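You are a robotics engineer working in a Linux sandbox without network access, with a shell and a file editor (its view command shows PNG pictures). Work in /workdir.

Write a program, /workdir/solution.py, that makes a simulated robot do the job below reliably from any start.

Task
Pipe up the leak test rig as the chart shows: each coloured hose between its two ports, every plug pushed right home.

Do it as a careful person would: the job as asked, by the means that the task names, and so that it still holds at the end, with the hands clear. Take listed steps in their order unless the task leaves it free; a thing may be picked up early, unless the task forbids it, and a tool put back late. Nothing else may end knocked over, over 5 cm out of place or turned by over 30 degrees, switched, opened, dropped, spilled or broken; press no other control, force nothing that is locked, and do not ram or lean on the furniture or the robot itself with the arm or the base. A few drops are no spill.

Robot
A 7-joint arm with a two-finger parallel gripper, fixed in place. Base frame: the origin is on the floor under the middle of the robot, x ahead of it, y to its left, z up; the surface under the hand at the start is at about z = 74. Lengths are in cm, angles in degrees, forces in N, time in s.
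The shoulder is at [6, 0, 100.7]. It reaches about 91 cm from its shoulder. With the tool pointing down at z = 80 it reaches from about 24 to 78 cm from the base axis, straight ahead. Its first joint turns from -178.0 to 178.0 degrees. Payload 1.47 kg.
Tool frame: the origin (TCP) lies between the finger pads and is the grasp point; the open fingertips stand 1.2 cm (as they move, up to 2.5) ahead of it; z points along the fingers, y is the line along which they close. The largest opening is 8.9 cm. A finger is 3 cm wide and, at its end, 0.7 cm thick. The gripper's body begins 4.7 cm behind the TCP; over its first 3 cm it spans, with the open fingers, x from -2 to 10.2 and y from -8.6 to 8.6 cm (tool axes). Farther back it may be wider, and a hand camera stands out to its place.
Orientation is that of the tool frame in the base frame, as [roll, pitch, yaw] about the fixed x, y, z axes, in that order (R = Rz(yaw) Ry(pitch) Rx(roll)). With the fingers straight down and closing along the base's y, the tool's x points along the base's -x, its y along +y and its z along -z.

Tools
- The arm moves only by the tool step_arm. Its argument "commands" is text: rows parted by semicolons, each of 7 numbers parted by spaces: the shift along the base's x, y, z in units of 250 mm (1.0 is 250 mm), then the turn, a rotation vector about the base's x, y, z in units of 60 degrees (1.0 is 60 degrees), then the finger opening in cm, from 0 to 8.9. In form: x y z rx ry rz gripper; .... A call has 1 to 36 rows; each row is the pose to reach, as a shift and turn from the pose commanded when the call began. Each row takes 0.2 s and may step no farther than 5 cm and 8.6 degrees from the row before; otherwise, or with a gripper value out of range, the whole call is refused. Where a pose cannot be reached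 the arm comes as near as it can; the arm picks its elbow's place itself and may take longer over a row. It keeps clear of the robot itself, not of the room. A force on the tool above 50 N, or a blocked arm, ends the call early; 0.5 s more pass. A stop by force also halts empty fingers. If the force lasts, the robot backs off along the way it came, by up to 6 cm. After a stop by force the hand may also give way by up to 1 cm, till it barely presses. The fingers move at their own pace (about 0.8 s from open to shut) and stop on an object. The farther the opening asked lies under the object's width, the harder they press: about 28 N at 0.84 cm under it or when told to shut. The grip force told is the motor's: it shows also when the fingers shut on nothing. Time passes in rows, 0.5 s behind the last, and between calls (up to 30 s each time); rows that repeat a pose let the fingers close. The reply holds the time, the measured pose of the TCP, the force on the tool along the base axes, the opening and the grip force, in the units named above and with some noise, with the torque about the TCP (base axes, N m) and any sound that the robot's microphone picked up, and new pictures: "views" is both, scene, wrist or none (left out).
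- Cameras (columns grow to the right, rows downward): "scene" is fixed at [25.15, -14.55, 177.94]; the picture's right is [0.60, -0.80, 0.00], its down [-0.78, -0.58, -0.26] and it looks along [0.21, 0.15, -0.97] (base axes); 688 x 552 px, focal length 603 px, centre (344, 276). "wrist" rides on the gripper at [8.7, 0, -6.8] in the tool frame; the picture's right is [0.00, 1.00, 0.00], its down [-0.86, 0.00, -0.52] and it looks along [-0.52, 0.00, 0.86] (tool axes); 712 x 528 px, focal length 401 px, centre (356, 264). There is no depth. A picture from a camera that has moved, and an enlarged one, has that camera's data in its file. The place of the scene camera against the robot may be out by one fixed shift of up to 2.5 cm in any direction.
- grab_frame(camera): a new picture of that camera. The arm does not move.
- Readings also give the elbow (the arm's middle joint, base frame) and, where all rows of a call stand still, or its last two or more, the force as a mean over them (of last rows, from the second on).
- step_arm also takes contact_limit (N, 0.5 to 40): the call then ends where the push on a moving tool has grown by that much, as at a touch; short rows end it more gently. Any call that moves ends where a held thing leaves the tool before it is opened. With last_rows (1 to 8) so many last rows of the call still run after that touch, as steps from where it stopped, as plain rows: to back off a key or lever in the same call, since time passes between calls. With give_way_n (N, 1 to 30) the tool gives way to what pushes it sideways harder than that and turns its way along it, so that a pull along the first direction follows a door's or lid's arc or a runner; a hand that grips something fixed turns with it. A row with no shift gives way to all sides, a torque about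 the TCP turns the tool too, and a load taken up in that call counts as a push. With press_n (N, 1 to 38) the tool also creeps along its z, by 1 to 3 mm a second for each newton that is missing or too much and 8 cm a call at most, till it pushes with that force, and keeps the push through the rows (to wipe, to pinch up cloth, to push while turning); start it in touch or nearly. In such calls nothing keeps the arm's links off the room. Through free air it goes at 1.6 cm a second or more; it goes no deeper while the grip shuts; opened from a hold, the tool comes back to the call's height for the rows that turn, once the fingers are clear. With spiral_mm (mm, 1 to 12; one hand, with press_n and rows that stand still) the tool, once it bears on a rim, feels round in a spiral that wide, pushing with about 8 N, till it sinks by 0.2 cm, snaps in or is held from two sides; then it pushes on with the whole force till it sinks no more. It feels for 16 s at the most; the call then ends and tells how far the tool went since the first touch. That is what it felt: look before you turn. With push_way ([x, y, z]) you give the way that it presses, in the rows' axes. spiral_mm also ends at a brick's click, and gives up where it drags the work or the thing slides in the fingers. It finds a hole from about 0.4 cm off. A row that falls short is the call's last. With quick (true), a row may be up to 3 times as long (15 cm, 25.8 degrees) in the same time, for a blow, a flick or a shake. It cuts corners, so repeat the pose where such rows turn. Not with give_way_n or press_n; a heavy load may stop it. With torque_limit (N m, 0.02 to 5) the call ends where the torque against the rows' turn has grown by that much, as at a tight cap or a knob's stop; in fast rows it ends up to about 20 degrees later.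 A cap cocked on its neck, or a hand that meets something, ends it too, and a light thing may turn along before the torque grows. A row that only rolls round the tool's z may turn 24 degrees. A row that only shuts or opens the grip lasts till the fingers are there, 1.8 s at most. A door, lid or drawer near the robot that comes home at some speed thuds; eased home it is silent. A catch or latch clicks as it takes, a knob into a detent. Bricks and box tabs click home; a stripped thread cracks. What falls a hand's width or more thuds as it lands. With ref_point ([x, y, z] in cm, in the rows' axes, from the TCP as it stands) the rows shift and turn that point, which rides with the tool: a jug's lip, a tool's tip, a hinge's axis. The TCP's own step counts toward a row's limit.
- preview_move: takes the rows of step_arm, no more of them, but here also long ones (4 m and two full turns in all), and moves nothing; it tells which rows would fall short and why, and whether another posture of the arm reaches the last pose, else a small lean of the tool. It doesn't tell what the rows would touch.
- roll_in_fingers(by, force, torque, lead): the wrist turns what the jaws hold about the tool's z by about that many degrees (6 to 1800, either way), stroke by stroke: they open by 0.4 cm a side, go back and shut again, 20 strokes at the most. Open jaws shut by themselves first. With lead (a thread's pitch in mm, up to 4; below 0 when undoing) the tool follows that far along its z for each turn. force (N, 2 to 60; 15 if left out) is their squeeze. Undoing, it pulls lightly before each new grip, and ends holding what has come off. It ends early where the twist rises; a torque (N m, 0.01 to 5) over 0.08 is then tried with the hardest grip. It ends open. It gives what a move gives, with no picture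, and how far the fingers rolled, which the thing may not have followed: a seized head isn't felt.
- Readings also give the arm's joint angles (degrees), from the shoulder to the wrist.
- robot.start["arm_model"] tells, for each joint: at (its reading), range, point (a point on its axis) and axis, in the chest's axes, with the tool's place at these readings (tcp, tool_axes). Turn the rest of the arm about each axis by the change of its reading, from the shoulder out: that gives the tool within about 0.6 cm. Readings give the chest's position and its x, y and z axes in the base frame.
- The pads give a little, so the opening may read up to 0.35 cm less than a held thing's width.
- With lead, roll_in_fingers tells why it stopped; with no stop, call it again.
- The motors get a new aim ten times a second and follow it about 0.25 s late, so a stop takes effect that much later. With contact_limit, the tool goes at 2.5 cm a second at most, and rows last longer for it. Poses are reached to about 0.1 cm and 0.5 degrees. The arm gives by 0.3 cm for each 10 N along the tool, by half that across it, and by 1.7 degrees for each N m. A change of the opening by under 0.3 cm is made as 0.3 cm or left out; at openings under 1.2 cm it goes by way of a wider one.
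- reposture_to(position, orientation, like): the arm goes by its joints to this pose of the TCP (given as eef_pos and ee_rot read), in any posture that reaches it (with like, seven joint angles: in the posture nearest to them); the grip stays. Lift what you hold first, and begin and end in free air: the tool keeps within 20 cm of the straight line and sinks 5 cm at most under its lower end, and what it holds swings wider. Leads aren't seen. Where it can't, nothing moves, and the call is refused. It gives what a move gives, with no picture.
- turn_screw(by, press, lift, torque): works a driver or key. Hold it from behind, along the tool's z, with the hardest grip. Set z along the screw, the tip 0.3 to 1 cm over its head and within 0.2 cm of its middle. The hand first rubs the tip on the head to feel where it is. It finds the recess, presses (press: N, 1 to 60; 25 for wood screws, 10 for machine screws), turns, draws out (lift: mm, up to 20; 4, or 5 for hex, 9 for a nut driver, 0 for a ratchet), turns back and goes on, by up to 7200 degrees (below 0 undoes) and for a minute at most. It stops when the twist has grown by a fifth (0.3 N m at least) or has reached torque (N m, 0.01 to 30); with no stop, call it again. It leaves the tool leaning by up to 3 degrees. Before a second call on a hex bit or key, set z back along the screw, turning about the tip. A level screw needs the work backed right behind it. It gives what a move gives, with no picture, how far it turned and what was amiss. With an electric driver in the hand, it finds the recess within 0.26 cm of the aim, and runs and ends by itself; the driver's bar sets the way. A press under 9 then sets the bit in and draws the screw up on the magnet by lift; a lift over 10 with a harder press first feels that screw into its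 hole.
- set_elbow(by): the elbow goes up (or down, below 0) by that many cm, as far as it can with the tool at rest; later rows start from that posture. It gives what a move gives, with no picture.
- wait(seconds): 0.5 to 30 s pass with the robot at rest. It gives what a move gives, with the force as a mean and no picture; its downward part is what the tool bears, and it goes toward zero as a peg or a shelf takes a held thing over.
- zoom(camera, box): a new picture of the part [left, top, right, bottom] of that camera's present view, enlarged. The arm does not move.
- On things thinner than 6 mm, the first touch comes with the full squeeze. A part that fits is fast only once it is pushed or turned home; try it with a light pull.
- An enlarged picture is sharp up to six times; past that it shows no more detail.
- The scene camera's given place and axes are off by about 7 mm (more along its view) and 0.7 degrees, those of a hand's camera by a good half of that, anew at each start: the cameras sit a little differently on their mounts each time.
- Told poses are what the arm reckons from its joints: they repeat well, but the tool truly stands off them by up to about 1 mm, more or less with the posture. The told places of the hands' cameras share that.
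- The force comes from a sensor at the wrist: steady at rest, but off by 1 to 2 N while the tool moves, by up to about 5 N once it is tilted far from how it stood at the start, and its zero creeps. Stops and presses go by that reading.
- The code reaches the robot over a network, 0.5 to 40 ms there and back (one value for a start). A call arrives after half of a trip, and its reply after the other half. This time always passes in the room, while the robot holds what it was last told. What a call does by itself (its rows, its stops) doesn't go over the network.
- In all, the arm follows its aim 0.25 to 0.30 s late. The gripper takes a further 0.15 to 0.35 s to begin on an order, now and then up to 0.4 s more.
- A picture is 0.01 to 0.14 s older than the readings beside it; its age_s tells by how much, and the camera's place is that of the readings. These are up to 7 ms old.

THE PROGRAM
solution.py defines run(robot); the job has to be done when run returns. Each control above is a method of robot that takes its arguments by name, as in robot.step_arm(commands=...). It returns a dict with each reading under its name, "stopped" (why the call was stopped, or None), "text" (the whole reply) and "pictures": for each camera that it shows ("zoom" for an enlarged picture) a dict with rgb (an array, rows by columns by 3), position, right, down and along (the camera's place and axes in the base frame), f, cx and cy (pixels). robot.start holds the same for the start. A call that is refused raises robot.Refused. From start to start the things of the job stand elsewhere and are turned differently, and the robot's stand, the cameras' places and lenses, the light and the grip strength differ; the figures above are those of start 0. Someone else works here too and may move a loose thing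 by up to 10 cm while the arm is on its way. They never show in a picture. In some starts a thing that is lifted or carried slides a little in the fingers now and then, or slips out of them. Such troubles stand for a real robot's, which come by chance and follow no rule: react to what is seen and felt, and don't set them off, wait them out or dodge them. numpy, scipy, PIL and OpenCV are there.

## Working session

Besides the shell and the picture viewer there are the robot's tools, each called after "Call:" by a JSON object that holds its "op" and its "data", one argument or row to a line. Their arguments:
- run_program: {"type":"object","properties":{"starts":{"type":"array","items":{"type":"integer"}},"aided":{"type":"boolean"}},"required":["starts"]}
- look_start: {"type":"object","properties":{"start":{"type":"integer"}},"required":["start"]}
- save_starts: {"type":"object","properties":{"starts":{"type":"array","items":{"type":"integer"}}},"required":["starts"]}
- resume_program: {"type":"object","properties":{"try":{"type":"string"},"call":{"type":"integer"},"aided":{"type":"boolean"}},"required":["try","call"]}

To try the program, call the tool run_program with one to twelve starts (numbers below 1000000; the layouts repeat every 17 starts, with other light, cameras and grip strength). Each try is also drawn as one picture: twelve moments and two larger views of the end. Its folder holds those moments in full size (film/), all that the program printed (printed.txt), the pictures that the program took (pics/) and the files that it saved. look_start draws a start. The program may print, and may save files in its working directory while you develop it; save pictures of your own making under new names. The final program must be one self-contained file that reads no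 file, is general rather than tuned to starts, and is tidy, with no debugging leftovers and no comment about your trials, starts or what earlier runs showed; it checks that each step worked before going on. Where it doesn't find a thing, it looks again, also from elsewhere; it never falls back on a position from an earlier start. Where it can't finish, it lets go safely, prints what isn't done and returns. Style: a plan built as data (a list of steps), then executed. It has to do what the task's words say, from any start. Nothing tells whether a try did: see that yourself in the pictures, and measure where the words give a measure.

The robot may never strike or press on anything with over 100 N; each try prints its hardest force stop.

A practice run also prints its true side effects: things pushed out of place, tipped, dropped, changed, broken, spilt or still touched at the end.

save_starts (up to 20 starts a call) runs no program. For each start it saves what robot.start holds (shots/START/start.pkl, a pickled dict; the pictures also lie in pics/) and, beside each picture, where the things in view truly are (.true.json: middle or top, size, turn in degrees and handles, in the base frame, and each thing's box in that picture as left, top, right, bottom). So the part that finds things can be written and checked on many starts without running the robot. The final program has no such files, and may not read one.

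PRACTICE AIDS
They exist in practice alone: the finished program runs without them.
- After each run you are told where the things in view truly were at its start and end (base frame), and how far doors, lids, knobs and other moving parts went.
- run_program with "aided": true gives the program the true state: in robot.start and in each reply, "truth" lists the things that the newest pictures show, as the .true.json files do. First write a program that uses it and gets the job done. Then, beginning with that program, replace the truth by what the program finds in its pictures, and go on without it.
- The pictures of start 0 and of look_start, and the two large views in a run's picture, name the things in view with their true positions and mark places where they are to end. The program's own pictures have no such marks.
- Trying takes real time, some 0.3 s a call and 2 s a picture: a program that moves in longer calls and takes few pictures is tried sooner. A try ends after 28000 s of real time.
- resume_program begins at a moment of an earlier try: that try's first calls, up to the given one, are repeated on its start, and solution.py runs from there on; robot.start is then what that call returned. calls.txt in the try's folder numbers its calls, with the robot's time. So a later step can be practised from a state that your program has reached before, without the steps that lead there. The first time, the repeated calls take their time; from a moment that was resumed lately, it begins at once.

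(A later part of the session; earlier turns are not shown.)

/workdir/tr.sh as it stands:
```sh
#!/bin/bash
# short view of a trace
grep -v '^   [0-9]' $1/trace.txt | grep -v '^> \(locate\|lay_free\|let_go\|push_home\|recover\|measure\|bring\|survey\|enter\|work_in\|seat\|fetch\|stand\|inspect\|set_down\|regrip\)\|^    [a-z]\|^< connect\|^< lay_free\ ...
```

```bash
cd /workdir; cat src/e_job.py
```

```text
HOIST, TRAIL = 41.0, 22.0
MISSES = 3
MOST_TWIST, MOST_PIVOT = 110.0, 62.0
FENCE = 1.85
GRIP = np.array([-0.9, 0.0, 1.8])
LEANS = (0, -20, -40, -60, 20, -80)
# Where to dab for a bore, round by round, as places along a sunflower spiral.
DABS = [range(5), range(8), np.arange(0.5, 7), range(8, 17), range(17, 26)]
# How far a plug stands above its seat when it rests on the port's catch.
CATCH = 0.55
# Views in the rig's frame: the spot looked at, the camera's side, the hand's tilt and the distance.
VIEWS_OF_PORTS = [((-4, -5, 4.5), 170, 0, 30), ((-5, -6, 4.5), 150, 55, 25), ((0, -5, 4.5), 90, 55, 32),
                  ((5, -6, 4.5), 30, 55, 25), ((4, -5, 4.5), 10, 0, 30)]
VIEWS_OF_HOSES = [((28, -13, 0), 65, 45, 42), ((-32, -13, 0), 115, 45, 42)]
SIDES_OF_HOSE = [(170, 0), (140, 55), (90, 28), (40, 55), (10, 0)]
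VIEWS_OF_PLUGS = [((7, -5, 6), -35, -20, 34), ((0, -5, 6), 90, 62, 30), ((-7, -5, 6), 215, -20, 34)]
# Where to look for a loose plug: anywhere on the table, or beside the port that holds its hose.
SEARCH_SPOTS = [(0, -20), (-30, -16), (28, -16), (-10, -5), (10, -5), (-44, -12), (42, -10), (-28, 4), (28, 4), (0, 8)]
SPOTS_BY_PORT = [(8, -16), (-8, -16), (0, -32), (0, -4), (18, -10), (-18, -10)]


class Job:
    def __init__(self, robot):
        self.arm = Arm(robot)
        self.kin = self.arm.kin
        self.rig = self.room = None
        self.held, self.width, self.weight = None, 0.0, np.zeros(3)
        self.failed = []
        self.hints = {colour: [] for colour in COLOURS}
        self.misses, self.retakes = Counter(), Counter()
        self.senses = dict.fromkeys(COLOURS, 1)
        self.proud = {}
        self.bad_leans = {port: [] for port in PORTS}
        self.order = None
        self.inspected = False

    # Getting about

    def travel(self, p, R):
        """With an empty hand to a pose in free air, over the top where the direct way is not clear."""
        start, goal = self.arm.q, self.kin.posture(p, R, self.arm.q)
        if goal is None:
            raise Trouble("out of reach")
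        balls = np.vstack([HAND, finger_balls(self.arm.jaws)])

        def clearance(q):
            return self.room.clearance(*self.kin.forward(q)[:2], balls, arches=True)

        def least_clearance(route):
            return min(clearance(q) for a, b in zip([start] + route, route) for q in np.linspace(a, b, 14))

        lift = np.eye(7)[1]
        routes = ([[goal]] + [[(start + goal) / 2 - k * lift, goal] for k in (12, 25)]
                  + [[start - k * lift, goal - k * lift, goal] for k in (15, 30, 45)])
        enough = min(2.5, clearance(start) - 0.3, clearance(goal) - 0.3)
        route = next((r for r in routes if least_clearance(r) > enough), None) or max(routes, key=least_clearance)
        for q in route[:-1]:
            self.arm.swing(q)
        self.arm.swing(goal, (p, R))
        if distance(self.arm.p, p) > 1.0:
            raise Trouble("the arm was stopped on its way")

    def is_usable(self, pose):
        p, R = pose
        beside_column = p[2] < self.rig.table + 20 and np.linalg.norm(p[:2]) < 38
        cramped = np.linalg.norm(self.kin.wrist(p, R)) < 32
        return not (beside_column or cramped) and self.room.is_free(p, R) and self.kin.posture(p, R) is not None

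    def view_from(self, pose):
        try:
            self.travel(*pose)
        except Trouble:
            return None
        return self.arm.picture(self.rig)

    def look(self, views):
        """A picture for each (spot, side, tilt, distance) in the rig's frame, from as near that view as can be."""
        changes = sorted(itertools.product((0, -25, 25), (0, 12, 24), (0, 7)), key=lambda change: np.abs(change).sum())
        pictures = []
        for spot, side, tilt, away in views:
            poses = (viewpoint(self.rig.world(spot), self.rig.right + side + turn, tilt + more, away + farther)
                     for turn, more, farther in changes)
            pictures += itertools.islice(filter(None, map(self.view_from, filter(self.is_usable, poses))), 1)
        return pictures

    def look_twice(self, target, axis, shift, aslant):
        """Two pictures of `target` from places set across `axis`; `shift` picks other places."""
        bearing, present = azimuth(target - self.kin.shoulder), azimuth(self.arm.R[:, 1]) + 90
        options = [(1.5 * abs(heading(bearing + turn) @ axis) + abs(wrap(present - bearing) - turn) / 150
                    + rank + (away - 28) / 8, bearing + turn, tilts, away)
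                   for rank, tilts in enumerate([(-8, 66)] * aslant + [(10, 52), (33, 70)])
                   for turn in range(-120, 121, 30) for away in (28, 36, 44)]
        pairs = ([viewpoint(target, side, tilt, away) for tilt in tilts] for _, side, tilts, away in sorted(options))
        usable = list(itertools.islice((poses for poses in pairs if all(map(self.is_usable, poses))), shift + 3))
        for poses in (usable[shift:] + usable[:shift])[:3]:
            poses.sort(key=lambda pose: turn_between(self.arm.R, pose[1]))
            pictures = [self.view_from(pose) for pose in poses]
            if all(pictures):
                return pictures
        return []

    # Finding things

    def find_rig(self):
        rig = match_rig(Picture(self.arm.robot.start["pictures"]["wrist"]))
        for tilt, bearing in itertools.product((46, 15), (30, 0, 60, -30, 90, -60)):
            if rig is None:
                target = self.kin.shoulder * [1, 1, 0] + 58 * heading(bearing) + NOMINAL_TABLE * UP
                pose = viewpoint(target, bearing, tilt, 50)
                q = self.kin.posture(*pose)
                if q is not None:
                    self.arm.swing(q, pose)
                    rig = match_rig(self.arm.picture())
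        if rig is None:
            raise Trouble("the rig was not found")
        self.rig, self.room = rig, Room(rig)

    def survey(self):
        """Measures the rig and the camera, and notes where the hoses lie."""
        self.find_rig()
        self.rig, self.arm.mount = calibrate(self.rig, self.look(VIEWS_OF_PORTS))
        self.room = Room(self.rig)
        pictures = self.look(VIEWS_OF_HOSES)
        for colour in COLOURS:
            self.hints[colour] = [plug for picture in pictures for plug in find_plugs([picture], colour, self.room)]
        self.order = working_order(pictures, self.hints, self.rig)

    def locate(self, colour, anchor, shift):
        """The loose plugs of a hose, and the pictures that show them."""
        hints = sorted(self.hints[colour], key=lambda p: -p.score)
        queue = [(np.mean([q.middle for q in hints if distance(q.middle, p.middle) < 10], axis=0), p.axis)
                 for p in hints[:1]]
        if anchor is None:
            spots = [self.rig.world((u, v, 1)) for u, v in SEARCH_SPOTS]
            spots.sort(key=lambda spot: distance(spot, hints[0].middle) if hints else 0)
        else:
            spots = [self.rig.world((PORTS[anchor][0] + u, v, 1)) for u, v in SPOTS_BY_PORT]
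        queue += [(spot, np.zeros(3)) for spot in spots]
        followed, doubtful = [], []
        for number in range(len(SEARCH_SPOTS) + 5):
            if not queue:
                break
            target, axis = queue.pop(0)
            pictures = self.look_twice(target, axis, shift + number // 2 % 2, anchor is not None)
            plugs = find_plugs(pictures, colour, self.room) if pictures else []
            if anchor is not None:
                plugs = [p for p in plugs if distance(p.middle, self.rig.port(anchor)) < HOSE_LENGTH]
            if plugs and plugs[0].score > 0.72:
                self.hints[colour] = plugs
                return plugs, pictures
            doubtful += [([p], pictures) for p in plugs if not self.room.is_amid_rig(p.middle, 2.0)]
            leads = plugs + [plug for p in pictures for plug in find_plugs([p], colour, self.room)]
            for lead in sorted(leads, key=lambda p: self.room.is_amid_rig(p.middle, 2.0)):
                if len(followed) < 4 and all(distance(lead.middle, other) > 5 for other in followed):
                    followed.append(lead.middle)
                    queue.insert(0, (lead.middle, lead.axis))
                    break
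        if not doubtful:
            raise Trouble(f"no loose {colour} plug was found")
        return max(doubtful, key=lambda found: found[0][0].score)

    # Holding a plug

    def hover(self, grasp, height):
        """Brings the open fingers to just above a grasp, coming down from at least `height`."""
        spot = grasp.p + 6 * grasp.way
        above = [p for p in spot + np.outer((4, 8, 12, 16), grasp.way) if self.kin.posture(p, grasp.R) is not None]
        if not above:
            raise Trouble("out of reach")
        free = [p for p in above if self.room.is_free(p, grasp.R, 1.0) and p[2] > self.rig.table + height]
        self.travel(free[0] if free else above[-1], grasp.R)
        self.arm.set_jaws(grasp.opening)
        self.arm.move((spot, grasp.R), settle=1)

    def lower(self, grasp, slack):
        self.arm.move((grasp.p, grasp.R), step=0.5, settle=1, contact_limit=6)
        if distance(self.arm.p, grasp.p) > slack:
            raise Trouble("something is under the fingers")

    def between_pads(self, plug):
        """This plug in the tool frame, as the pads would centre it."""
        flattened = self.arm.R * [1, 0, 1]
        return Plug(plug.colour, (plug.middle - self.arm.p) @ flattened, plug.axis @ flattened)

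    def shut_on(self, plug):
        self.held = self.between_pads(plug)
        self.arm.set_jaws(0.0)
        self.width = self.arm.opening

    def grip(self, grasp):
        self.lower(grasp, 0.5 if grasp.angle < 50 else 0.75)
        self.shut_on(grasp.plug)
        if not (1.3 < self.width < 1.75 if grasp.angle < 50 else self.width > 0.3):
            raise Trouble("the fingers did not shut on the plug alone")

    def pick(self, grasp, pictures):
        """Takes a loose plug, with two more looks on the way down, as the hand may nudge its hose."""
        arm, room = self.arm, self.room
        self.hover(grasp, 19 if grasp.plug.middle[2] > self.rig.table + 1.3 else 9)
        near = arm.picture(self.rig)
        plug = follow_plug(fit_plug(grasp.plug, pictures + [near], np.array([1, 1, 1, 2, 2, 2.0]), (0.4, 0.25)), near)
        aim = grasp.renewed(room.settled(plug))
        if plug.score < 0.6 or not aim.is_clear(room, 0.9, 0.1):
            raise Trouble("the plug is no longer where it was seen")
        arm.move((aim.p + 2.4 * aim.way, aim.R), settle=1)
        nearer = follow_plug(plug, arm.picture(self.rig))
        if nearer.score > 0.7 and distance(nearer.at(PINCH), plug.at(PINCH)) > 0.25:
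            aim = grasp.renewed(room.settled(nearer))
            arm.move((aim.p + 2.0 * aim.way, aim.R))
        pushed = None if aim.is_clear(room, 0.2, 0.1) else aim.sidestep(room)
        if pushed is not None:
            self.lower(aim, 1.0)
            arm.move((arm.p + 0.1 * UP, arm.R), (np.r_[pushed.p[:2], arm.p[2] + 0.1], pushed.R), step=0.6)
        self.grip(pushed or aim)
        self.hints[plug.colour] = [other for other in self.hints[plug.colour] if other is not grasp.plug]
        self.lift(grasp)

    def lift(self, grasp):
        self.arm.move((self.arm.p + 8 * grasp.way, self.arm.R), step=2.5, settle=1)
        self.check_hold()
        if grasp.angle in SHALLOW_ANGLES and not self.measure_hold():
            raise Trouble("the plug is not seen alone between the fingers")

    def catches_hose(self):
        """Whether another hose is seen to run through the fingers; a plug in the line of sight does not count."""
        picture, plug = self.arm.picture(self.rig), self.held_plug()
        sight = np.linspace(plug.middle, picture.position, 12)
        others = [colour for colour, *ports in CHART if colour != plug.colour
                  and all(np.linalg.norm((sight - self.rig.port(port))[:, :2], axis=1).min() > 1.5 for port in ports)]
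        slot = plug.at(np.linspace(-3, 0.5, 8)[:, None, None]) + np.outer(np.linspace(-0.7, 0.7, 8), self.arm.R[:, 1])
        pixels = picture.project(slot)
        return any((sample(picture.share(other), pixels).max(axis=1) > 0.5).mean() > 0.7 for other in others)

    def unplug(self, colour, port, lean):
        """Draws a plug out of its port."""
        arm = self.arm
        plug = Plug(colour, self.rig.port(port) + (FACE + self.proud.get(port, 0.0)) * UP, -UP, 1.0)
        grasp = Grasp(plug, SHALLOW_ANGLES[0], -self.rig.right - lean, opening=2.4)
        self.bad_leans[port].append(lean)
        self.hover(grasp, 19)
        arm.move((grasp.p + 2.0 * grasp.way, grasp.R))
        self.grip(grasp)
        if self.catches_hose():
            raise Trouble("another hose is between the fingers")
        self.bad_leans[port].clear()
        self.vacate(port)
        arm.move((arm.p + 3 * UP, arm.R), step=0.4)
        arm.heard = ""
        self.check_hold()

    def vacate(self, port):
        self.room.filled.remove(port)
        self.proud.pop(port, None)

    def holds(self):
        return self.arm.jaws == 0 and self.arm.opening > max(0.2, min(self.width, 1.5) - 0.3)

    def check_hold(self):
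        if not self.holds():
            plug = self.held_plug()
            self.hints[plug.colour] = [Plug(plug.colour, np.r_[plug.middle[:2], self.rig.table + 1], plug.axis, 1.0)]
            raise Trouble("the plug slipped out")

    def held_angle(self):
        return np.degrees(np.arctan2(self.held.axis[0], self.held.axis[2]))

    def measure_hold(self, least=0.33):
        """Updates how the plug sits between the fingers; returns whether it was seen."""
        seen = fit_held(self.arm.close_up([206, 200, 506, 500]), self.held, self.arm.p, self.arm.R)
        if seen.score > least:
            self.held = seen
        return seen.score > least

    def level_pose(self, middle, side):
        """The tool pose that holds the plug level at `middle`, its tip towards `side`."""
        R = hand_frame(side, 90 - self.held_angle())
        return middle - R @ self.held.middle, R

    def upright_pose(self, tip, side):
        """The tool pose that holds the plug's tip down at `tip`, the hand leaning towards `side`."""
        unyaw = Rotation.from_rotvec(np.cross(self.held.axis, unit(self.held.axis * [1, 0, 1]))).as_matrix()
        R = hand_frame(side, -min(self.held_angle(), 48)) @ unyaw
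        return tip - R @ self.held.at(TIP), R

    def reachable(self, p, R):
        """This pose, drawn in towards the robot's comfortable range and turned as far as needed."""
        for turn, share in itertools.product((0, -20, 20, -45, 45), np.linspace(0, 1, 11)):
            turned = Rotation.from_euler("z", turn, degrees=True).as_matrix() @ R
            wrist = self.kin.wrist(p, turned) * [1, 1, 0]
            nearer = p + share * (40 * unit(wrist) - wrist)
            q = self.kin.posture(nearer, turned)
            if q is not None and (45 < q[3] < 153 or p[2] < self.rig.table + 24):
                return nearer, turned
< truncated lines 296-499 >
...:
                    self.let_go(UP)
                    continue
            self.misses[colour] = 0
            return
        self.misses[colour] += 1
        raise Trouble("the plug does not lie fit for a grasp")

    # Plugging in

    def facing(self):
        """The side of the hand's camera in the rig's frame, counted the way round that the wrist can turn."""
        rough = self.bearing(self.arm.p) - self.arm.q[6]
        return rough + wrap(azimuth(self.arm.R[:, 1]) + 90 - self.rig.right - rough)

    def leans(self, port, angle, *senses):
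        """How awkward it is for the hand to lean each way at this port: to the right for sense 1, left for -1."""
        plug = Plug("", self.rig.port(port) + FACE * UP, -UP)
        costs = {}
        for sense, lean in itertools.product(senses, LEANS):
            turn = lean if sense > 0 else 180 - lean
            grasp = Grasp(plug, angle, -self.rig.right - turn)
            q = self.kin.posture(grasp.p, grasp.R)
            squeeze = max(0, 1.5 - self.room.clearance(grasp.p, grasp.R))
            setbacks = sum(abs(wrap(2 * (turn - bad))) < 70 for bad in self.bad_leans[port])
            costs[turn] = (abs(lean + 5) / 40 + 3 * squeeze + 1.5 * self.room.crowding(port, turn)
                           + 99 * (q is None or abs(q[6]) > 165) + 5 * setbacks)
        return costs

    def lean_for(self, port, angle, *senses):
        costs, facing = self.leans(port, angle, *senses), self.facing()
        return min(costs, key=lambda turn: costs[turn] + abs(turn - facing) / 400)

    def take_back(self, colour, anchor, port):
        """Unplugs a hose whose free end cannot be had; returns the lean that turns it to a better lie at `port`."""
        free_end = self.rig.local(self.hints[colour][0].middle) - PORTS[anchor] if self.hints[colour] else heading(-90)
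        turn = wrap(-90 - azimuth(free_end))
        if abs(turn) < 70:
            turn = (180, 90)[self.retakes[colour] % 2]
        taking, setting = (self.leans(name, SHALLOW_ANGLES[0], 1, -1) for name in (anchor, port))
        costs = {(a, b): taking[a] + setting[b] + abs(wrap(b - a - turn)) / 20 for a in taking for b in setting}
        before, after = min(costs, key=costs.get)
        self.misses[colour] = MISSES if len(self.bad_leans[anchor]) % 3 < 2 else 0
        self.unplug(colour, anchor, before)
        self.misses[colour] = 0
        self.retakes[colour] += 1
        return after

    def lay_free_end(self, colour, port, lean):
        """Lifts a whole hose and lowers it, level as it lay, so that it bends towards the front of the table."""
        arm, rig, sense = self.arm, self.rig, np.sign(90 - lean)
        a, b, _ = rig.local(arm.p)
        u, side = PORTS[port][0] + (0, 0, 9, -9)[self.retakes[colour] % 4], rig.right + 90 - 90 * sense
        first = (a, b, HOIST) if self.room.is_amid_rig(arm.p, 4.0) else (a, b + 2, 30)
        aloft = [(0.9 * a, -20, HOIST), (u + 6 * sense, -19, 38)]
        down = [(u + 6 * sense, -19, 26), (u + 4 * sense, -16, 9)]
        self.carry((rig.world(first), arm.R), *[self.level_pose(rig.world(spot), side) for spot in aloft], ease=5)
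        self.hints[colour] = [Plug(colour, rig.world((u, -20, 1)), heading(rig.right - 90), 1.0)]
        self.carry(*[self.level_pose(rig.world(spot), side) for spot in down], step=2.5)

    def bring(self, port, anchor, lean):
        """Carries the held plug to just above its port, round the hose's other end so as not to wind it."""
        rig, facing, (u, v, w) = self.rig, self.facing(), PORTS[port]
        path = [((u + heading(lean)[0], v - 3, w + 7), lean)]
        if anchor is not None:
            a, b, _ = PORTS[anchor]
            begin, end = (90 + wrap(azimuth(np.subtract(spot, PORTS[anchor])) - 90)
                          for spot in (rig.local(self.arm.p), PORTS[port]))
            end = end if v > b else begin + wrap(end - begin)
            self.carry((rig.world((a + 4 * heading(begin)[0], min(b, v) - 6, 21)), self.arm.R))
            shares = np.linspace(0, 1, 2 + int(max(abs(lean - facing), abs(end - begin)) / 60))[1:]
            path = [((a, b, 20) + 6 * heading(begin + t * (end - begin)), facing + t * (lean - facing)) for t in shares]
            path += [((u, v, 17) + 2 * heading(lean), lean)]
        path += [((u, v, w + 4), lean)]
        self.carry(*[self.upright_pose(rig.world(spot), rig.right + turn) for spot, turn in path], step=2.5)

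    def press(self, force, aim=None, R=None):
        """One short step towards pushing down with `force`; sideways the grip gives way, or else follows `aim`."""
        arm, pinch = self.arm, self.held.at(PINCH)
        push, here = arm.force - self.weight, arm.p + arm.R @ pinch
        down = np.clip(0.05 * (force - push[2]), -0.6, 0.4 if push[2] > 3 else 0.3)
        sideways = 0.045 * push if aim is None else 0.03 * push + 0.8 * (aim - here)
        shift = np.r_[np.clip(sideways[:2], -0.3, 0.3), -down]
        if push[2] > 3:
            shift -= 0.25 * down * unit(arm.p * [1, 1, 0])
        spin = np.zeros(3) if R is None else Rotation.from_matrix(R @ arm.R.T).as_rotvec(degrees=True)
        R = Rotation.from_rotvec(spin * 5 / max(np.linalg.norm(spin), 5), degrees=True).as_matrix() @ arm.R
        arm.send([(here + shift - R @ pinch, R)])
        if arm.reading["stopped"] and not self.has_snapped():
            raise Trouble("the hand was stopped at the port")
        return (arm.force - self.weight)[2]

    def unload(self):
        for _ in range(5):
            if (self.arm.force - self.weight)[2] > 4:
                self.press(-3.0)

    def has_snapped(self):
        return "snap" in self.arm.heard

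    def sunk(self, mouth):
        """How far the held plug's tip is reckoned to be below a port's mouth."""
        return (mouth - self.held_plug().at(TIP))[2]

    def line_up(self, mouth, side, must_see):
        """Looks how the plug is held and stands it just over the port."""
        arm = self.arm
        if self.sunk(mouth) > -3:
            arm.move((arm.p + (4 + self.sunk(mouth)) * UP, arm.R), step=1.2, settle=1)
        self.check_hold()
        if not self.measure_hold() and must_see:
            raise Trouble("the plug is not seen alone between the fingers")
        if self.held_angle() > MOST_PIVOT:
            raise Trouble("the plug has turned too far in the fingers")
        arm.move(self.upright_pose(mouth + 0.4 * UP - 0.1 * heading(side), side), step=1.2, settle=2)
        self.weight = np.array(arm.reading.get("mean force", arm.force), float)

    def dab(self, mouth, side, places):
        """Feels for the bore with the plug's stem; returns whether it has begun to go in."""
        arm, start, R, rims = self.arm, self.arm.p, self.arm.R, []
        for number, place in enumerate(places):
            spot, rim = start + 0.135 * np.sqrt(place) * heading(side + 42.5 + 137.5 * place), min(rims, default=-0.12)
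            if number:
                arm.move((np.r_[arm.p[:2], start[2] + 0.5], R))
            if place:
                arm.move((spot + 0.2 * UP, R), (spot - (rim + 0.25) * UP, R))
            for _ in range(8):
                if self.press(10.0) > 4.5 or self.sunk(mouth) > 1.3:
                    break
            touch, touched = self.sunk(mouth), arm.p
            promising = rim + 0.17 < touch < 1.3
            for _ in range(3 * promising):
                self.press(18.0)
            deep = self.sunk(mouth) > min(touch + 0.2, rim + 0.45 if rims else 0.75)
            pivoted = np.linalg.norm((arm.p - touched)[:2]) > 0.4
            if self.has_snapped() or promising and deep and not pivoted:
                return True
            self.unload()
            if pivoted or touch > 1.3:
                break
            rims.append(min(touch, 0.3))
        return False

    def rocking(self, mouth, side, slant, count):
        """Places for the pinch, with tool axes, that rock the plug about its stem in a spiral round `slant`."""
        pivot, level = mouth - 0.5 * UP, self.arm.R
        stalk = (self.held_plug().at(PINCH) - pivot) * [1, 1, 0] + 2.9 * UP
        for radius in 1.5 * np.sqrt(np.r_[0, 0, 0, 0:count]):
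            angle = 2.3 * radius - 3.5
            tilt = radius * (1.15 * np.cos(angle) * heading(side - 90) - 0.85 * np.sin(angle) * heading(side))
            turn = Rotation.from_rotvec(slant + tilt, degrees=True).as_matrix()
            yield pivot + turn @ stalk, turn @ level

    def work_in(self, mouth, side):
        """Rocks the stem down the bore; returns whether it got as far as the catch, where the plug stands by itself."""
        offset = (self.held_plug().at(PINCH) - mouth) * [1, 1, 0]
        slant = np.degrees(np.cross(offset, UP) / 10 / max(np.linalg.norm(offset), 0.5))
        for number, (aim, R) in enumerate(self.rocking(mouth, side, slant, 20)):
            if self.has_snapped() or number > 3 and self.sunk(mouth) > (0.88 if number < 12 else 0.75):
                return self.has_snapped() or self.sunk(mouth) < 1.6
            self.press(20.0 if number < 4 else 16.0, aim, R)
        return False

    def enter(self, mouth, side):
        for number, places in enumerate(DABS):
            self.line_up(mouth, side, must_see=number > 0)
            if self.dab(mouth, side, places) and self.work_in(mouth, side):
                return
            self.unload()
        raise Trouble("the plug does not find the bore")

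    def seat(self, mouth, side):
        """Takes the standing plug by its neck and pushes on its shoulder till it has snapped in and is right home."""
        arm = self.arm
        self.unload()
        lift = 0.0 if self.has_snapped() else np.clip(1.5 - self.sunk(mouth), 0, CATCH)
        plug = Plug(self.held.colour, np.r_[self.held_plug().at(PINCH)[:2], mouth[2] + FACE + lift], -UP)
        grasp = Grasp(plug, SHALLOW_ANGLES[0], -side, shift=NECK_SHIFT)
        arm.set_jaws(2.1)
        arm.move((grasp.p, grasp.R), step=0.7, settle=1)
        self.shut_on(plug)
        if self.width < 0.3 and not self.has_snapped():
            raise Trouble("the plug fell out of the bore")
        for number, (aim, R) in enumerate(self.rocking(mouth, side, np.zeros(3), 18)):
            snapped = self.has_snapped()
            if self.press(min(22 + number, 32), aim, R) > 15 and snapped or self.sunk(mouth) > 2.4:
                break

    def push_home(self, port, side):
        arm, mouth = self.arm, self.rig.port(port)
        arm.heard = arm.heard.replace("snap", "")
        self.bad_leans[port].append(side - self.rig.right)
        try:
            self.enter(mouth, side)
            self.seat(mouth, side)
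        finally:
            self.unload()
        self.room.filled.add(port)
        snapped = self.has_snapped()
        self.let_go(unit(heading(side) + 0.8 * UP))
        if not snapped:
            self.proud[port] = CATCH
            raise Trouble("the plug did not snap in")
        self.bad_leans[port].clear()

    # The steps of the plan

    def connect(self, colour, port, other):
        """Puts a plug of this hose into `port`; a free end that cannot be had is first laid out anew."""
        anchor = other if other in self.room.filled else None
        self.inspected = False
        try:
            if port in self.proud:
                lean = self.lean_for(port, SHALLOW_ANGLES[0], 1, -1)
                self.unplug(colour, port, lean)
            elif anchor is not None and self.misses[colour] >= MISSES:
                port, taken, anchor = min(port, anchor, key=lambda name: PORTS[name][1]), anchor, None
                lean = self.take_back(colour, taken, port)
            else:
                self.fetch(colour, port, anchor)
                lean = self.lean_for(port, self.held_angle(), *((1, -1) if anchor else (self.senses[colour],)))
            if anchor is None:
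                self.lay_free_end(colour, port, lean)
            self.bring(port, anchor, lean)
            self.push_home(port, self.rig.right + lean)
            if anchor is not None:
                self.hints[colour] = []
        except Trouble:
            self.recover(anchor)
            raise
        finally:
            if "pop" in self.arm.heard or port in self.proud:
                self.check_ports(doubt=True)

    def recover(self, anchor):
        """Empties the hand after a setback."""
        try:
            if self.held is not None and self.holds() and not self.room.is_at_plug(self.held_plug().middle):
                self.arm.move((self.arm.p + 6 * UP, self.arm.R), step=1.5)
                self.set_down(anchor)
        finally:
            if self.arm.jaws < 8:
                self.let_go(UP)

    def check_ports(self, doubt):
        """Looks whether the plugs that were put in are still there, and right home."""
        self.arm.heard = ""
        pictures = self.look(VIEWS_OF_PLUGS)
        for colour, *ports in CHART:
            for port in self.room.filled.intersection(ports):
                lift, look = standing_lift(pictures, colour, self.rig.port(port))
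                if look < (1.08 if doubt else 0.85):
                    self.vacate(port)
                elif lift > (0.4 if doubt else 0.65):
                    self.proud[port] = lift

    def inspect(self):
        self.check_ports(doubt="pop" in self.arm.heard)
        self.inspected = True

    def stand_clear(self):
        if self.rig is not None:
            self.travel(*self.reachable(self.rig.world((0, -18, 36)), hand_frame(self.rig.right + 90)))

    def is_done(self, name, *arguments):
        if name == "connect":
            return arguments[1] in self.room.filled and arguments[1] not in self.proud
        return self.order is not None if name == "survey" else self.inspected


TRIES, TIME_LIMIT = 30, 4000.0


def make_plan(order):
    """Each hose goes first to its front port and then to its back port."""
    return ([("connect", colour, *ports) for colour, front, back in order for ports in ((front, back), (back, front))]
            + [("inspect",)])


def execute(job, plan):
    """Takes the first step of the plan that is not done, again and again; returns the steps left undone."""
    tries = Counter()
    while job.arm.reading["clock"] < TIME_LIMIT:
        step = next((s for s in plan if tries[s] < TRIES and not job.is_done(*s)), None)
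        if step is None:
            break
        tries[step] += 1
        try:
            getattr(job, step[0])(*step[1:])
        except Trouble as trouble:
            print(f"{' '.join(step[:3])}: {trouble}")
    return [step for step in plan if not job.is_done(*step)]


def run(robot):
    job = Job(robot)
    left = execute(job, [("survey",)])
    left = left + make_plan(CHART) if left else execute(job, make_plan(job.order))
    try:
        job.stand_clear()
    except Trouble as trouble:
        print(f"stand clear: {trouble}")
    print("Not done: " + "; ".join(" ".join(step[:3]) for step in left) if left else "All five hoses are piped up.")
```

```bash
cd /workdir; sed -n 294,502p src/e_job.py
```

```text
            if q is not None and (45 < q[3] < 153 or p[2] < self.rig.table + 24):
                return nearer, turned
        raise Trouble("out of reach")

    def carry(self, *poses, **pace):
        self.arm.glide(GRIP, *[self.reachable(*pose) for pose in poses], **pace)
        self.check_hold()
        if self.arm.reading["stopped"]:
            raise Trouble("the hand was stopped while carrying")

    def held_plug(self):
        return Plug(self.held.colour, self.arm.p + self.arm.R @ self.held.middle, self.arm.R @ self.held.axis, 1.0)

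    def bearing(self, point):
        """The direction from the shoulder to this point, in the rig's frame."""
        return wrap(azimuth(point - self.kin.shoulder) - self.rig.right)

    def lay_by(self, plug, anchor, roll, trail=0.0):
        """The handiest clear place where a plug, held at this wrist roll, would lie fit for a shallow grasp.

        `trail` is the room wanted behind it for its hose. Also returns how far the plug would then be
        turned against its hose, if that hangs from `anchor`."""
        rig = self.rig
        here, facing = rig.local(plug.middle)[:2], self.bearing(plug.middle) - roll
        others = np.array([rig.local(p.at(s))[:2] for colour, seen in self.hints.items()
                           for p in seen for s in (0, -1 if colour == plug.colour else -5)] + [(99, 99)])
        options = []
        for spot in itertools.product(range(-42, 43, 3), (-14, -17, -20, -23, -26)):
            middle = rig.world((*spot, BODY_RADIUS))
            crowding = 3 * np.maximum(6 - distance(others, spot), 0).sum()
            bearing, way = self.bearing(middle), distance(spot, here)
            for turn in range(-180, 180, 15) if self.room.is_open_table(middle, 3.0) else ():
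                rolled = wrap(bearing - turn)
                effort, twist = way + 0.15 * abs(rolled - roll), 0.0
                if anchor is not None:
                    was, outward = azimuth(here - PORTS[anchor][:2]), np.subtract(spot, PORTS[anchor][:2])
                    twist = abs(wrap(facing - was) + bearing - rolled - facing - wrap(azimuth(outward) - was))
                    effort = 0.25 * effort + 0.7 * abs(np.linalg.norm(outward) - 17) + 0.3 * twist
                    effort += 99 * (twist > MOST_TWIST)
                options.append((effort + crowding, twist, Plug(plug.colour, middle, heading(rig.right + turn), 1.0)))
        for _, twist, place in sorted(options, key=lambda option: option[0]):
            if not all(self.room.is_open_table(place.at(-along), 3.0) for along in np.arange(trail, 0, -5)):
                continue
            grasps = [Grasp(place, angle, 0, skew) for angle, skew in ((30, 0), (36, -15), (36, 15), (90, 0))]
            if all(g.is_clear(self.room) for g in grasps) and all(g.is_in_reach(self.kin) for g in grasps):
                return place, twist
        raise Trouble("there is no place to lay the plug")

    def place_beside(self, plug):
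        """A place fit for a shallow grasp, so near that the hose does not draw the plug back; or None."""
        options = itertools.product(np.arange(-9, 9.1, 1.5), range(-70, 71, 10), (0, -1.5, 1.5, 3))
        for across, turn, along in sorted(options, key=lambda option: np.linalg.norm(np.divide(option, (5, 40, 1.8)))):
            side = azimuth(plug.axis) + turn / 2
            middle = plug.middle + across * heading(side + 90) + along * heading(side)
            middle[2] = self.rig.table + BODY_RADIUS
            place = Plug(plug.colour, middle, heading(side + turn / 2), 1.0)
            if self.room.floor_under(middle, 2.0) == self.rig.table and self.rig.local(middle)[1] > TABLE_FRONT + 2:
                grasps = [Grasp(place, angle, opening=2.2) for angle in (36, 60, 90)]
                if all(g.is_clear(self.room) for g in grasps) and all(g.is_in_reach(self.kin) for g in grasps):
                    return place
        return None

    def set_down(self, anchor, place=None):
        """Draws the held plug to a place where it can be taken with a shallow grasp."""
        arm, plug = self.arm, self.held_plug()
        place = place or self.lay_by(plug, anchor, arm.q[6])[0]
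        side, before = azimuth(place.axis), place.at(-4)
        height = 3.5 + max(self.room.floor_under(point, 4.0) for point in np.linspace(plug.middle, before, 9))
        height += 7 * self.room.is_amid_rig(plug.middle)
        rise = max(height - plug.middle[2], 0.0) * UP
        self.carry((arm.p + rise, arm.R), self.level_pose(before * [1, 1, 0] + height * UP, side),
                   self.level_pose(place.middle + 0.9 * UP, side), step=2.5)
        arm.move((arm.p - 0.8 * UP, arm.R), step=0.4, contact_limit=4)
        self.hints[plug.colour] = [place]
        return place

    def trail_out(self):
        """Lifts a whole hose by what is held and trails it along the table, so that its plugs come to lie apart."""
        arm = self.arm
        place = self.lay_by(self.held_plug(), None, arm.q[6], TRAIL)[0]
        aloft, *down = [self.level_pose(place.at(-share * TRAIL) + height * UP, azimuth(place.axis))
                        for share, height in ((1.0, HOIST - 3), (0.85, 25), (0.45, 9))]
        self.carry((np.r_[arm.p[:2], self.rig.table + HOIST - 3], arm.R), aloft, ease=5)
        self.carry(*down, step=2.5)
        return self.set_down(None, place)

    def regrip(self, place):
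        """Leans back to a shallow grasp on a plug just set down, with loosened fingers; returns whether it stayed."""
        arm = self.arm
        if not 1.3 < self.width < 1.75 or distance(self.held_plug().middle, place.middle) > 0.7:
            return False
        angles = [angle for angle in (105, 90, 75, 60, 48) if angle < self.held_angle() - 5] + [36]
        stages = [Grasp(place, angle) for angle in angles]
        arm.set_jaws(FENCE)
        if not arm.move(*[(g.p + 0.05 * UP, g.R) for g in stages], settle=1):
            return False
        self.held = self.between_pads(place)
        if not self.measure_hold(0.5):
            return False
        self.held = self.between_pads(self.held_plug())
        grasps = [Grasp(self.held_plug(), angle, opening=FENCE) for angle in SHALLOW_ANGLES]
        grasps.sort(key=lambda g: turn_between(g.R, arm.R))
        grasp = next((g for g in grasps if g.is_clear(self.room, 0.3) and g.is_in_reach(self.kin)), None)
        if grasp is None:
            return False
        self.grip(grasp)
        self.lift(grasp)
        return True

    def take_hose(self, colour, near, anchor):
        """Takes a hose itself, about at this point and well away from `anchor`; returns whether it could be had."""
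        arm, rig, room = self.arm, self.rig, Room(self.rig, self.room.filled, chart_foot=6.0)
        u, v, _ = rig.local(near)
        spot = (u, max(v, TABLE_FRONT + 5), 2)
        pictures = self.look([(spot, side, tilt, 32) for side, tilt in SIDES_OF_HOSE])
        stretches = hose_stretches(pictures, colour, rig.world(spot), room) if len(pictures) > 2 else []
        stretches = [s for s in stretches if anchor is None or distance(s.middle, rig.port(anchor)) > 17]
        grasp = hose_grasp(stretches, near, pictures, room, self.kin, self.failed)
        if grasp is None:
            return False
        self.failed.append(grasp)
        self.hover(grasp, 19)
        arm.move((grasp.p + 2.0 * grasp.way, grasp.R))
        self.grip(grasp)
        if self.catches_hose():
            self.held = None
            raise Trouble("another hose is between the fingers")
        self.lift(grasp)
        return True

    def haul_out(self, colour):
        """Draws a loose hose whose plugs cannot be had onto the open table."""
        spots = [plug.middle for plug in self.hints[colour][:1]] + [self.rig.world((u, -4, 2)) for u in (0, -28, 28)]
        if any(self.take_hose(colour, spot, None) for spot in spots):
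            self.trail_out()
            self.let_go(UP)

    def haul_in(self, plug, anchor):
        """Draws a plug that hangs over the table's edge back by its hose; returns whether that could be had."""
        if not self.take_hose(plug.colour, plug.middle, anchor):
            return False
        u = PORTS[anchor][0]
        goal = self.rig.world((u - 12 * np.sign(u + 0.1), -19, 7))
        upright = hand_frame(azimuth(self.arm.R[:, 1]) + 90)
        self.carry((goal, upright), (goal - 3 * UP, upright), step=2.0)
        self.hints[plug.colour] = [Plug(plug.colour, goal - 6 * UP, heading(self.rig.right - 90), 1.0)]
        self.let_go(UP)
        return True

    def let_go(self, way):
        arm = self.arm
        arm.set_jaws(2.8)
        self.held = None
        clear = arm.p + 5 * way
        among_hoses = self.room.filled and self.room.gaps(clear, arches=True) < 6
        height = max(self.rig.table + (25 if among_hoses else 14) - clear[2], 5)
        if not arm.move((arm.p + 2.5 * way, arm.R), step=0.5, contact_limit=15):
            arm.set_jaws(1.9)
        arm.move((clear, arm.R), self.reachable(clear + height * UP, arm.R), step=3.0)
        arm.set_jaws(8.9)

    def choose_grasp(self, plugs, pictures, port, anchor):
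        """A shallow grasp, fit for plugging in, or where that is too awkward a steep one to move the plug with."""
        colour = plugs[0].colour
        others = plugs + [p for c in COLOURS if c != colour and self.hints[c]
                          for p in find_plugs(pictures, c, self.room)]
        handicaps = {p: 0.0 if anchor else min(*self.leans(port, 38, self.sense_of(p, plugs)).values(), 9.0)
                     for p in plugs}
        shallow = best_grasp(handicaps, others, pictures, self.room, self.kin, SHALLOW_ANGLES, self.failed)
        detour = 8.0 if anchor else 4.5
        if shallow is not None and shallow.cost < detour + min(handicaps.values()):
            return shallow
        steep = best_grasp(handicaps, others, pictures, self.room, self.kin, STEEP_ANGLES, self.failed)
        if steep is None or shallow is not None and shallow.cost < steep.cost + detour:
            return shallow
        if anchor is None or self.place_beside(steep.plug):
            return steep
        twist = self.lay_by(steep.plug, anchor, self.kin.posture(steep.p, steep.R)[6])[1]
        return shallow if twist > MOST_TWIST or self.room.is_amid_rig(steep.plug.middle) else steep

    def sense_of(self, plug, plugs):
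        return handedness(plug, plugs) or self.senses[plug.colour]

    def fetch(self, colour, port, anchor):
        """Ends with a loose plug of this hose held in a shallow grasp."""
        if anchor is None and self.misses[colour] >= MISSES:
            self.misses[colour] = 0
            self.haul_out(colour)
        misses = self.misses[colour]
        self.misses[colour] += 1
        for attempt in range(3):
            plugs, pictures = self.locate(colour, anchor, misses % 3)
            grasp = self.choose_grasp(plugs, pictures, port, anchor)
            hangs = anchor and self.rig.local(plugs[0].middle)[1] < TABLE_FRONT
            if hangs and (grasp is None or misses and not attempt) and self.haul_in(plugs[0], anchor):
                continue
            if grasp is None:
                break
            self.senses[colour] = self.sense_of(grasp.plug, plugs)
            self.failed.append(grasp)
            self.pick(grasp, pictures)
            self.failed.pop()
            if grasp.angle not in SHALLOW_ANGLES:
                beside = self.place_beside(grasp.plug) if anchor and attempt != 1 else None
                place = self.trail_out() if anchor is None and (attempt or misses) else self.set_down(anchor, beside)
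                if not self.regrip(place):
                    self.let_go(UP)
                    continue
            self.misses[colour] = 0
```

```bash
cd /workdir; for s in 2 13 5 16 15; do echo "== $s"; cat runs/031_start$s/printed.txt | cut -c1-200 | head -30; ./tr.sh runs/031_start$s 2500; done
```

```text
== 2
case 2 white (0, -5) 3
connect white FILL: something is under the fingers
connect white FILL: something is under the fingers
connect white FILL: something is under the fingers
connect white FILL: something is under the fingers
connect white FILL: something is under the fingers
connect white FILL: something is under the fingers
connect white FILL: something is under the fingers
connect white FILL: something is under the fingers
All five hoses are piped up.
filled 2 {} clock 421.8 calls 308 real 688
< survey [55.01 44.79 73.91] -45.0 order ['blue', 'red', 'yellow', 'green', 'white'] mount[0.26 0.27 0.78][-0.10 0.08 0.34]; white [35.3 -2.4 0.8] az-60 dip1 s0.95 | white [31.6 -4.4 0.8] az-61 dip1 s0.91; pick a120 r0 k0 cost3.8; f0.0/0.96; f0.1/0.96; < set_down [33 -14 1] az-15; [-0.18 0.06 2.86] ang34.8 y0.145 s0.76 err[-0.02 -0.05 0.16] T90; [-0.26 0.09 2.91] ang35.6 y0.099 s0.66 err[0.04 -0.06 0.12] T90; < regrip True w1.56; == SET UP
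FILL:; > haul_out white ; > take_hose white None ; hose 5 30 [-1.2 -6.2 2.0] a90 r0 o2.0 c1.7; ! take_hose something is under the fingers; ! haul_out something is under the fingers; ! fetch something is under the fingers
FILL:; white [-0.4 -6.2 1.7] az1 dip15 s1.00 | white [0.0 -3.8 1.6] az-3 dip-1 s0.92; pick a60 r0 k12 op2.3 cost12.7; f0.0/1.00; f0.0/0.98; side 1.0; ! pick something is under the fingers; ! fetch something is under the fingers
FILL:; white [-0.4 -6.2 1.8] az1 dip16 s1.00 | white [-0.0 -3.8 1.7] az-4 dip-0 s0.87; pick a75 r10 k0 op2.3 cost15.2; f0.1/1.00; f0.1/0.96; side 1.0; ! pick something is under the fingers; ! fetch something is under the fingers
FILL:; white [-0.5 -6.2 1.9] az0 dip18 s0.97 | white [-0.0 -3.9 1.3] az-2 dip-1 s0.93; pick a42 r0 k0 op2.3 cost13.5; f0.0/1.00; f0.0/0.98; ! pick something is under the fingers; ! fetch something is under the fingers
FILL:; > haul_out white ; > take_hose white None ; hose 5 30 [-2.2 -6.2 2.3] a75 r0 o2.0 c2.2; ! take_hose something is under the fingers; ! haul_out something is under the fingers; ! fetch something is under the fingers
FILL:; white [-0.4 -6.2 1.7] az1 dip16 s1.00 | white [-0.0 -3.8 1.6] az-3 dip-1 s0.89; pick a60 r0 k12 op2.3 cost16.1; f0.0/1.00; f0.1/0.98; side 1.0; ! pick something is under the fingers; ! fetch something is under the fingers
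FILL:; white [-0.4 -6.2 1.8] az1 dip15 s1.00 | white [-0.1 -3.8 1.7] az-3 dip-0 s0.88; pick a90 r10 k0 op1.6 sh2.9 cost12.7; f0.0/0.91; f0.1/0.87; side None; ! pick something is under the fingers; ! fetch something is under the fingers
FILL:; white [-0.4 -6.2 1.8] az1 dip16 s1.00 | white [-0.1 -3.8 1.7] az-3 dip0 s0.87; pick a75 r10 k0 op2.3 cost18.8; f0.1/1.00; f0.0/0.97; side 1.0; ! pick something is under the fingers; ! fetch something is under the fingers
FILL:; > haul_out white ; > take_hose white None ; hose 5 30 [-11.9 -6.7 4.0] a120 r0 o3.2 c2.5; < take_hose True w0.43; > trail_out ; < set_down [-3 -20 1] az15; < trail_out ; white [1.8 -16.6 0.8] az39 dip1 s1.00 | white [-17.2 -18.9 1.1] az155 dip10 s0.94; pick a30 r-10 k0 cost4.4; f0.0/1.00; f0.0/0.99; [-0.51 0.03 2.72] ang29.0 y0.030 s0.65 err[0.13 -0.03 0.18] T90; lean 180; [-0.58 0.02 2.70] ang31.4 y0.021 s0.65 err[-0.03 0.09 -0.05] T5; enter 1.05 n13; seat 1.60 w0.91 F24 n11
D:; white [13.0 -15.5 1.4] az-130 dip31 s0.83 | white [9.5 -13.3 1.3] az179 dip5 s0.65; pick a36 r-32 k0 cost6.9; f0.0/0.91; f0.0/0.89; [-0.46 -0.00 2.97] ang38.1 y-0.001 s0.69 err[0.03 -0.01 -0.02] T59; lean -20; [-0.40 0.01 3.02] ang41.5 y0.012 s0.73 err[-0.08 0.01 -0.07] T3; enter 1.47S n13; seat 1.48 w0.91 F18 n9; 

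== 13
case 13 yellow (0, 6) 0
connect yellow SHUT: the plug does not lie fit for a grasp
connect yellow SHUT: the plug does not lie fit for a grasp
connect yellow B: the plug does not lie fit for a grasp
connect yellow B: the plug does not lie fit for a grasp
connect yellow B: the plug is no longer where it was seen
All five hoses are piped up.
filled 2 {} clock 359.6 calls 262 real 611
< survey [47.84 44.68 73.99] -45.0 order ['blue', 'red', 'yellow', 'green', 'white'] mount[-0.29 -0.06 -0.32][-0.08 -0.01 -0.10]; yellow [-30.1 -22.9 0.8] az-92 dip1 s1.00 | yellow [-34.3 -22.7 0.8] az-92 dip1 s1.00; pick a30 r0 k0 cost3.3; f0.0/1.00; f0.0/0.98; [-0.44 0.00 2.76] ang32.0 y0.001 s0.68 err[-0.08 -0.13 0.12] T90; == SET UP
SHUT:; yellow [-2.2 5.4 0.8] az-29 dip-4 s0.95; ! fetch the plug does not lie fit for a grasp
SHUT:; yellow [-2.2 5.4 0.9] az-29 dip-5 s0.92 | yellow [-5.0 -7.5 1.8] az-33 dip23 s0.91; ! fetch the plug does not lie fit for a grasp
SHUT:; > haul_out yellow ; > take_hose yellow None ; hose 5 25 [-16.0 0.1 4.3] a105 r0 o3.2 c3.8; < take_hose True w0.4; > trail_out ; < set_down [-15 -20 1] az-15; < trail_out ; yellow [-3.0 -25.3 0.8] az-17 dip1 s1.00 | yellow [-13.3 -29.2 0.8] az-130 dip0 s1.00; pick a42 r-10 k0 cost1.7; f0.0/0.98; f0.0/0.97; [-0.21 0.02 3.04] ang43.5 y0.003 s0.68 err[0.04 -0.04 0.12] T90; lean -20; [-0.35 0.03 2.99] ang43.4 y0.003 s0.69 err[0.04 -0.06 0.01] T1; enter 1.50S n10; seat 1.52 w0.92 F19 n8
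B:; yellow [-11.3 -8.1 2.0] az-122 dip9 s0.99; ! fetch the plug does not lie fit for a grasp
B:; yellow [-11.3 -8.1 2.0] az-123 dip6 s0.91; ! fetch the plug does not lie fit for a grasp
B:; > unplug yellow SHUT 200 ; lean -40; [-0.45 0.00 2.81] ang33.6 y0.004 s0.71 err[0.02 0.03 0.02] T1; enter 0.95 n13; seat 1.57 w0.92 F24 n11
B:; yellow [-7.9 -17.3 0.8] az-27 dip-1 s1.00; pick a42 r10 k6 op2.3 cost6.5; f2.9/0.84; ! pick the plug is no longer where it was seen; ! fetch the plug is no longer where it was seen
B:; yellow [-6.9 -20.3 0.9] az-63 dip-6 s1.00; pick a90 r0 k0 cost1.3; f0.0/1.00; f0.0/1.00; < set_down [-9 -22 1] az-43; [-0.15 0.20 2.58] ang43.2 y0.222 s0.74 err[-0.02 -0.16 0.12] T99; [-0.08 0.05 2.83] ang43.9 y0.058 s0.69 err[-0.04 -0.16 0.12] T100; < regrip True w1.52; lean -20; [-0.17 0.10 2.80] ang44.1 y0.063 s0.67 err[0.02 -0.02 0.04] T1; enter 1.47S n11; seat 1.58 w0.88 F19 n9; 

== 5
case 5 green (10, 5) 3
connect green SENSE: the plug slipped out
connect green C: the fingers did not shut on the plug alone
All five hoses are piped up.
filled 2 {} clock 230.5 calls 171 real 442
< survey [51.23 41.22 73.93] -44.7 order ['blue', 'red', 'yellow', 'green', 'white'] mount[0.05 0.28 -0.31][-0.13 -0.07 0.18]; green [-22.6 -18.8 0.8] az-122 dip0 s1.00 | green [-19.0 -21.0 0.8] az-121 dip0 s0.98; pick a42 r-10 k-6 op2.3 cost6.4; f0.0/0.99; f0.0/0.99; [-0.29 -0.10 3.04] ang42.2 y-0.110 s0.67 err[-0.11 0.01 0.02] T90; == SET UP
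SENSE:; > haul_out green ; > take_hose green None ; hose 5 21 [8.4 3.4 5.3] a105 r0 o3.2 c0.8; < take_hose True w1.43; > trail_out ; ! trail_out the plug slipped out; ! haul_out the plug slipped out; ! fetch the plug slipped out
SENSE:; green [-20.7 -16.3 0.8] az-30 dip-1 s0.99 | green [-19.7 -24.9 0.8] az-62 dip-0 s0.98; pick a30 r0 k0 cost3.1; f0.1/0.91; f0.0/0.89; [-0.42 0.00 2.76] ang31.4 y0.003 s0.65 err[0.00 -0.11 0.08] T91; [-0.55 0.01 2.72] ang31.3 y0.010 s0.72 err[-0.04 -0.03 -0.02] T1; enter 1.43S n10; seat 1.41 w0.92 F17 n7
C:; green [18.2 -23.6 0.8] az-80 dip-1 s0.93; pick a120 r-10 k0 cost3.0; f0.0/1.00; f3.3/0.90; ! pick the fingers did not shut on the plug alone; ! fetch the fingers did not shut on the plug alone
C:; green [20.5 -21.3 0.8] az-69 dip3 s0.93; pick a42 r-10 k-6 cost6.5; f0.0/0.95; f0.0/0.96; [-0.18 -0.09 3.03] ang43.1 y-0.097 s0.67 err[-0.05 -0.10 0.03] T87; lean -20; [-0.34 -0.05 3.01] ang42.9 y-0.084 s0.77 err[-0.03 0.04 0.02] T1; enter 1.49S n11; seat 1.53 w0.92 F19 n9; 

== 16
case 16 white stem 1
connect white FILL: the plug slipped out
All five hoses are piped up.
filled 2 {} clock 194.7 calls 150 real 385
< survey [54.98 44.68 73.96] -45.0 order ['blue', 'red', 'yellow', 'green', 'white'] mount[0.01 0.22 0.89][0.02 0.13 -0.17]; == SET UP
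FILL:; white [23.3 -16.8 0.8] az-122 dip-1 s1.00 | white [26.9 -18.9 0.8] az-121 dip-1 s1.00; pick a90 r0 k0 op1.6 sh2.9 cost0.0; f0.0/0.99; f0.0/0.92; > trail_out ; < set_down [18 -23 1] az-150; < trail_out ; < regrip False w0.6; white [18.2 -23.0 0.8] az-143 dip-1 s1.00; pick a36 r0 k0 cost3.6; f0.0/1.00; f0.0/1.00; ! pick the plug slipped out; ! fetch the plug slipped out
FILL:; white [22.1 -26.2 0.8] az-115 dip-0 s1.00; pick a42 r-10 k0 op2.3 cost4.7; f0.0/1.00; f0.1/1.00; [-0.24 -0.01 3.03] ang41.2 y-0.003 s0.62 err[-0.11 -0.08 0.15] T90; lean 200; [-0.41 -0.01 3.08] ang42.1 y0.012 s0.65 err[0.07 -0.06 -0.06] T2; enter 1.50S n12; seat 1.53 w0.92 F24 n9
D:; white [7.1 -17.8 1.0] az-169 dip11 s0.94; pick a36 r-10 k0 cost2.9; f0.0/1.00; f0.0/0.95; [-0.22 -0.02 2.76] ang38.3 y0.015 s0.67 err[-0.02 -0.07 0.09] T78; lean 180; [-0.35 -0.01 2.76] ang37.5 y0.019 s0.67 err[-0.01 -0.03 0.07] T0; enter 1.43S n11; seat 1.51 w0.92 F19 n9; 

== 15
case 15 yellow hang 0
survey: the hand was stopped while carrying
connect yellow B: the plug is no longer where it was seen
All five hoses are piped up.
filled 2 {} clock 362.7 calls 276 real 728
< survey [54.87 37.74 73.94] -44.9 order ['blue', 'red', 'yellow', 'green', 'white'] mount[-0.05 0.11 -0.29][-0.32 0.10 -0.34]
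SHUT:; yellow [-43.5 -6.6 0.8] az-68 dip0 s1.00 | yellow [-39.6 -5.1 0.8] az-68 dip0 s1.00; pick a90 r0 k0 cost4.1; f0.0/1.00; f0.0/1.00; < set_down [-42 -14 1] az-150; [-0.30 -0.02 3.06] ang31.6 y-0.025 s0.70 err[-0.13 -0.05 -0.15] T83; [-0.37 -0.02 2.72] ang28.6 y-0.018 s0.70 err[-0.08 -0.02 -0.08] T83; < regrip True w1.48; lean 180; [-0.51 -0.02 2.71] ang30.2 y-0.021 s0.71 err[0.03 -0.16 -0.09] T1; enter 0.90 n13; seat 1.58 w0.93 F23 n11; yellow [-3.5 -15.5 2.2] az12 dip70 s0.88; pick a30 r135 k0 cost4.1; f0.0/0.94; f0.1/0.88; [-0.56 -0.00 2.79] ang36.3 y-0.002 s0.72 err[0.12 0.08 -0.04] T6
B:; yellow [12.5 -28.0 3.4] az-92 dip17 s0.62; pick a30 r-10 k0 cost4.4; f0.0/0.00; ! pick the plug is no longer where it was seen; ! fetch the plug is no longer where it was seen; > check_ports 
SHUT:; yellow [1.0 -22.4 0.8] az-98 dip1 s1.00 | yellow [-1.7 -17.1 1.2] az175 dip-15 s0.98; pick a42 r-10 k0 cost5.6; f0.0/1.00; f0.0/1.00; [-0.17 -0.00 2.98] ang45.9 y-0.005 s0.70 err[-0.09 0.05 0.10] T109; lean 200; [-0.23 0.02 2.88] ang49.8 y0.018 s0.66 err[0.04 -0.03 -0.01] T7; enter 1.35S n20; seat 1.65 w0.93 F20 n9
B:; yellow [14.1 -16.3 0.9] az-18 dip-6 s0.94; pick a75 r10 k0 op2.3 cost1.3; f0.0/1.00; f0.0/1.00; < set_down [14 -19 1] az2; [0.05 0.14 2.87] ang44.5 y0.129 s0.70 err[0.12 0.12 0.04] T99; [-0.09 0.06 3.04] ang41.9 y0.069 s0.64 err[0.05 0.06 0.09] T99; < regrip True w1.52; lean -20; [-0.17 0.07 3.13] ang43.1 y0.076 s0.65 err[0.04 0.05 -0.06] T2; enter 1.50S n12; seat 1.54 w0.93 F19 n9; 
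```

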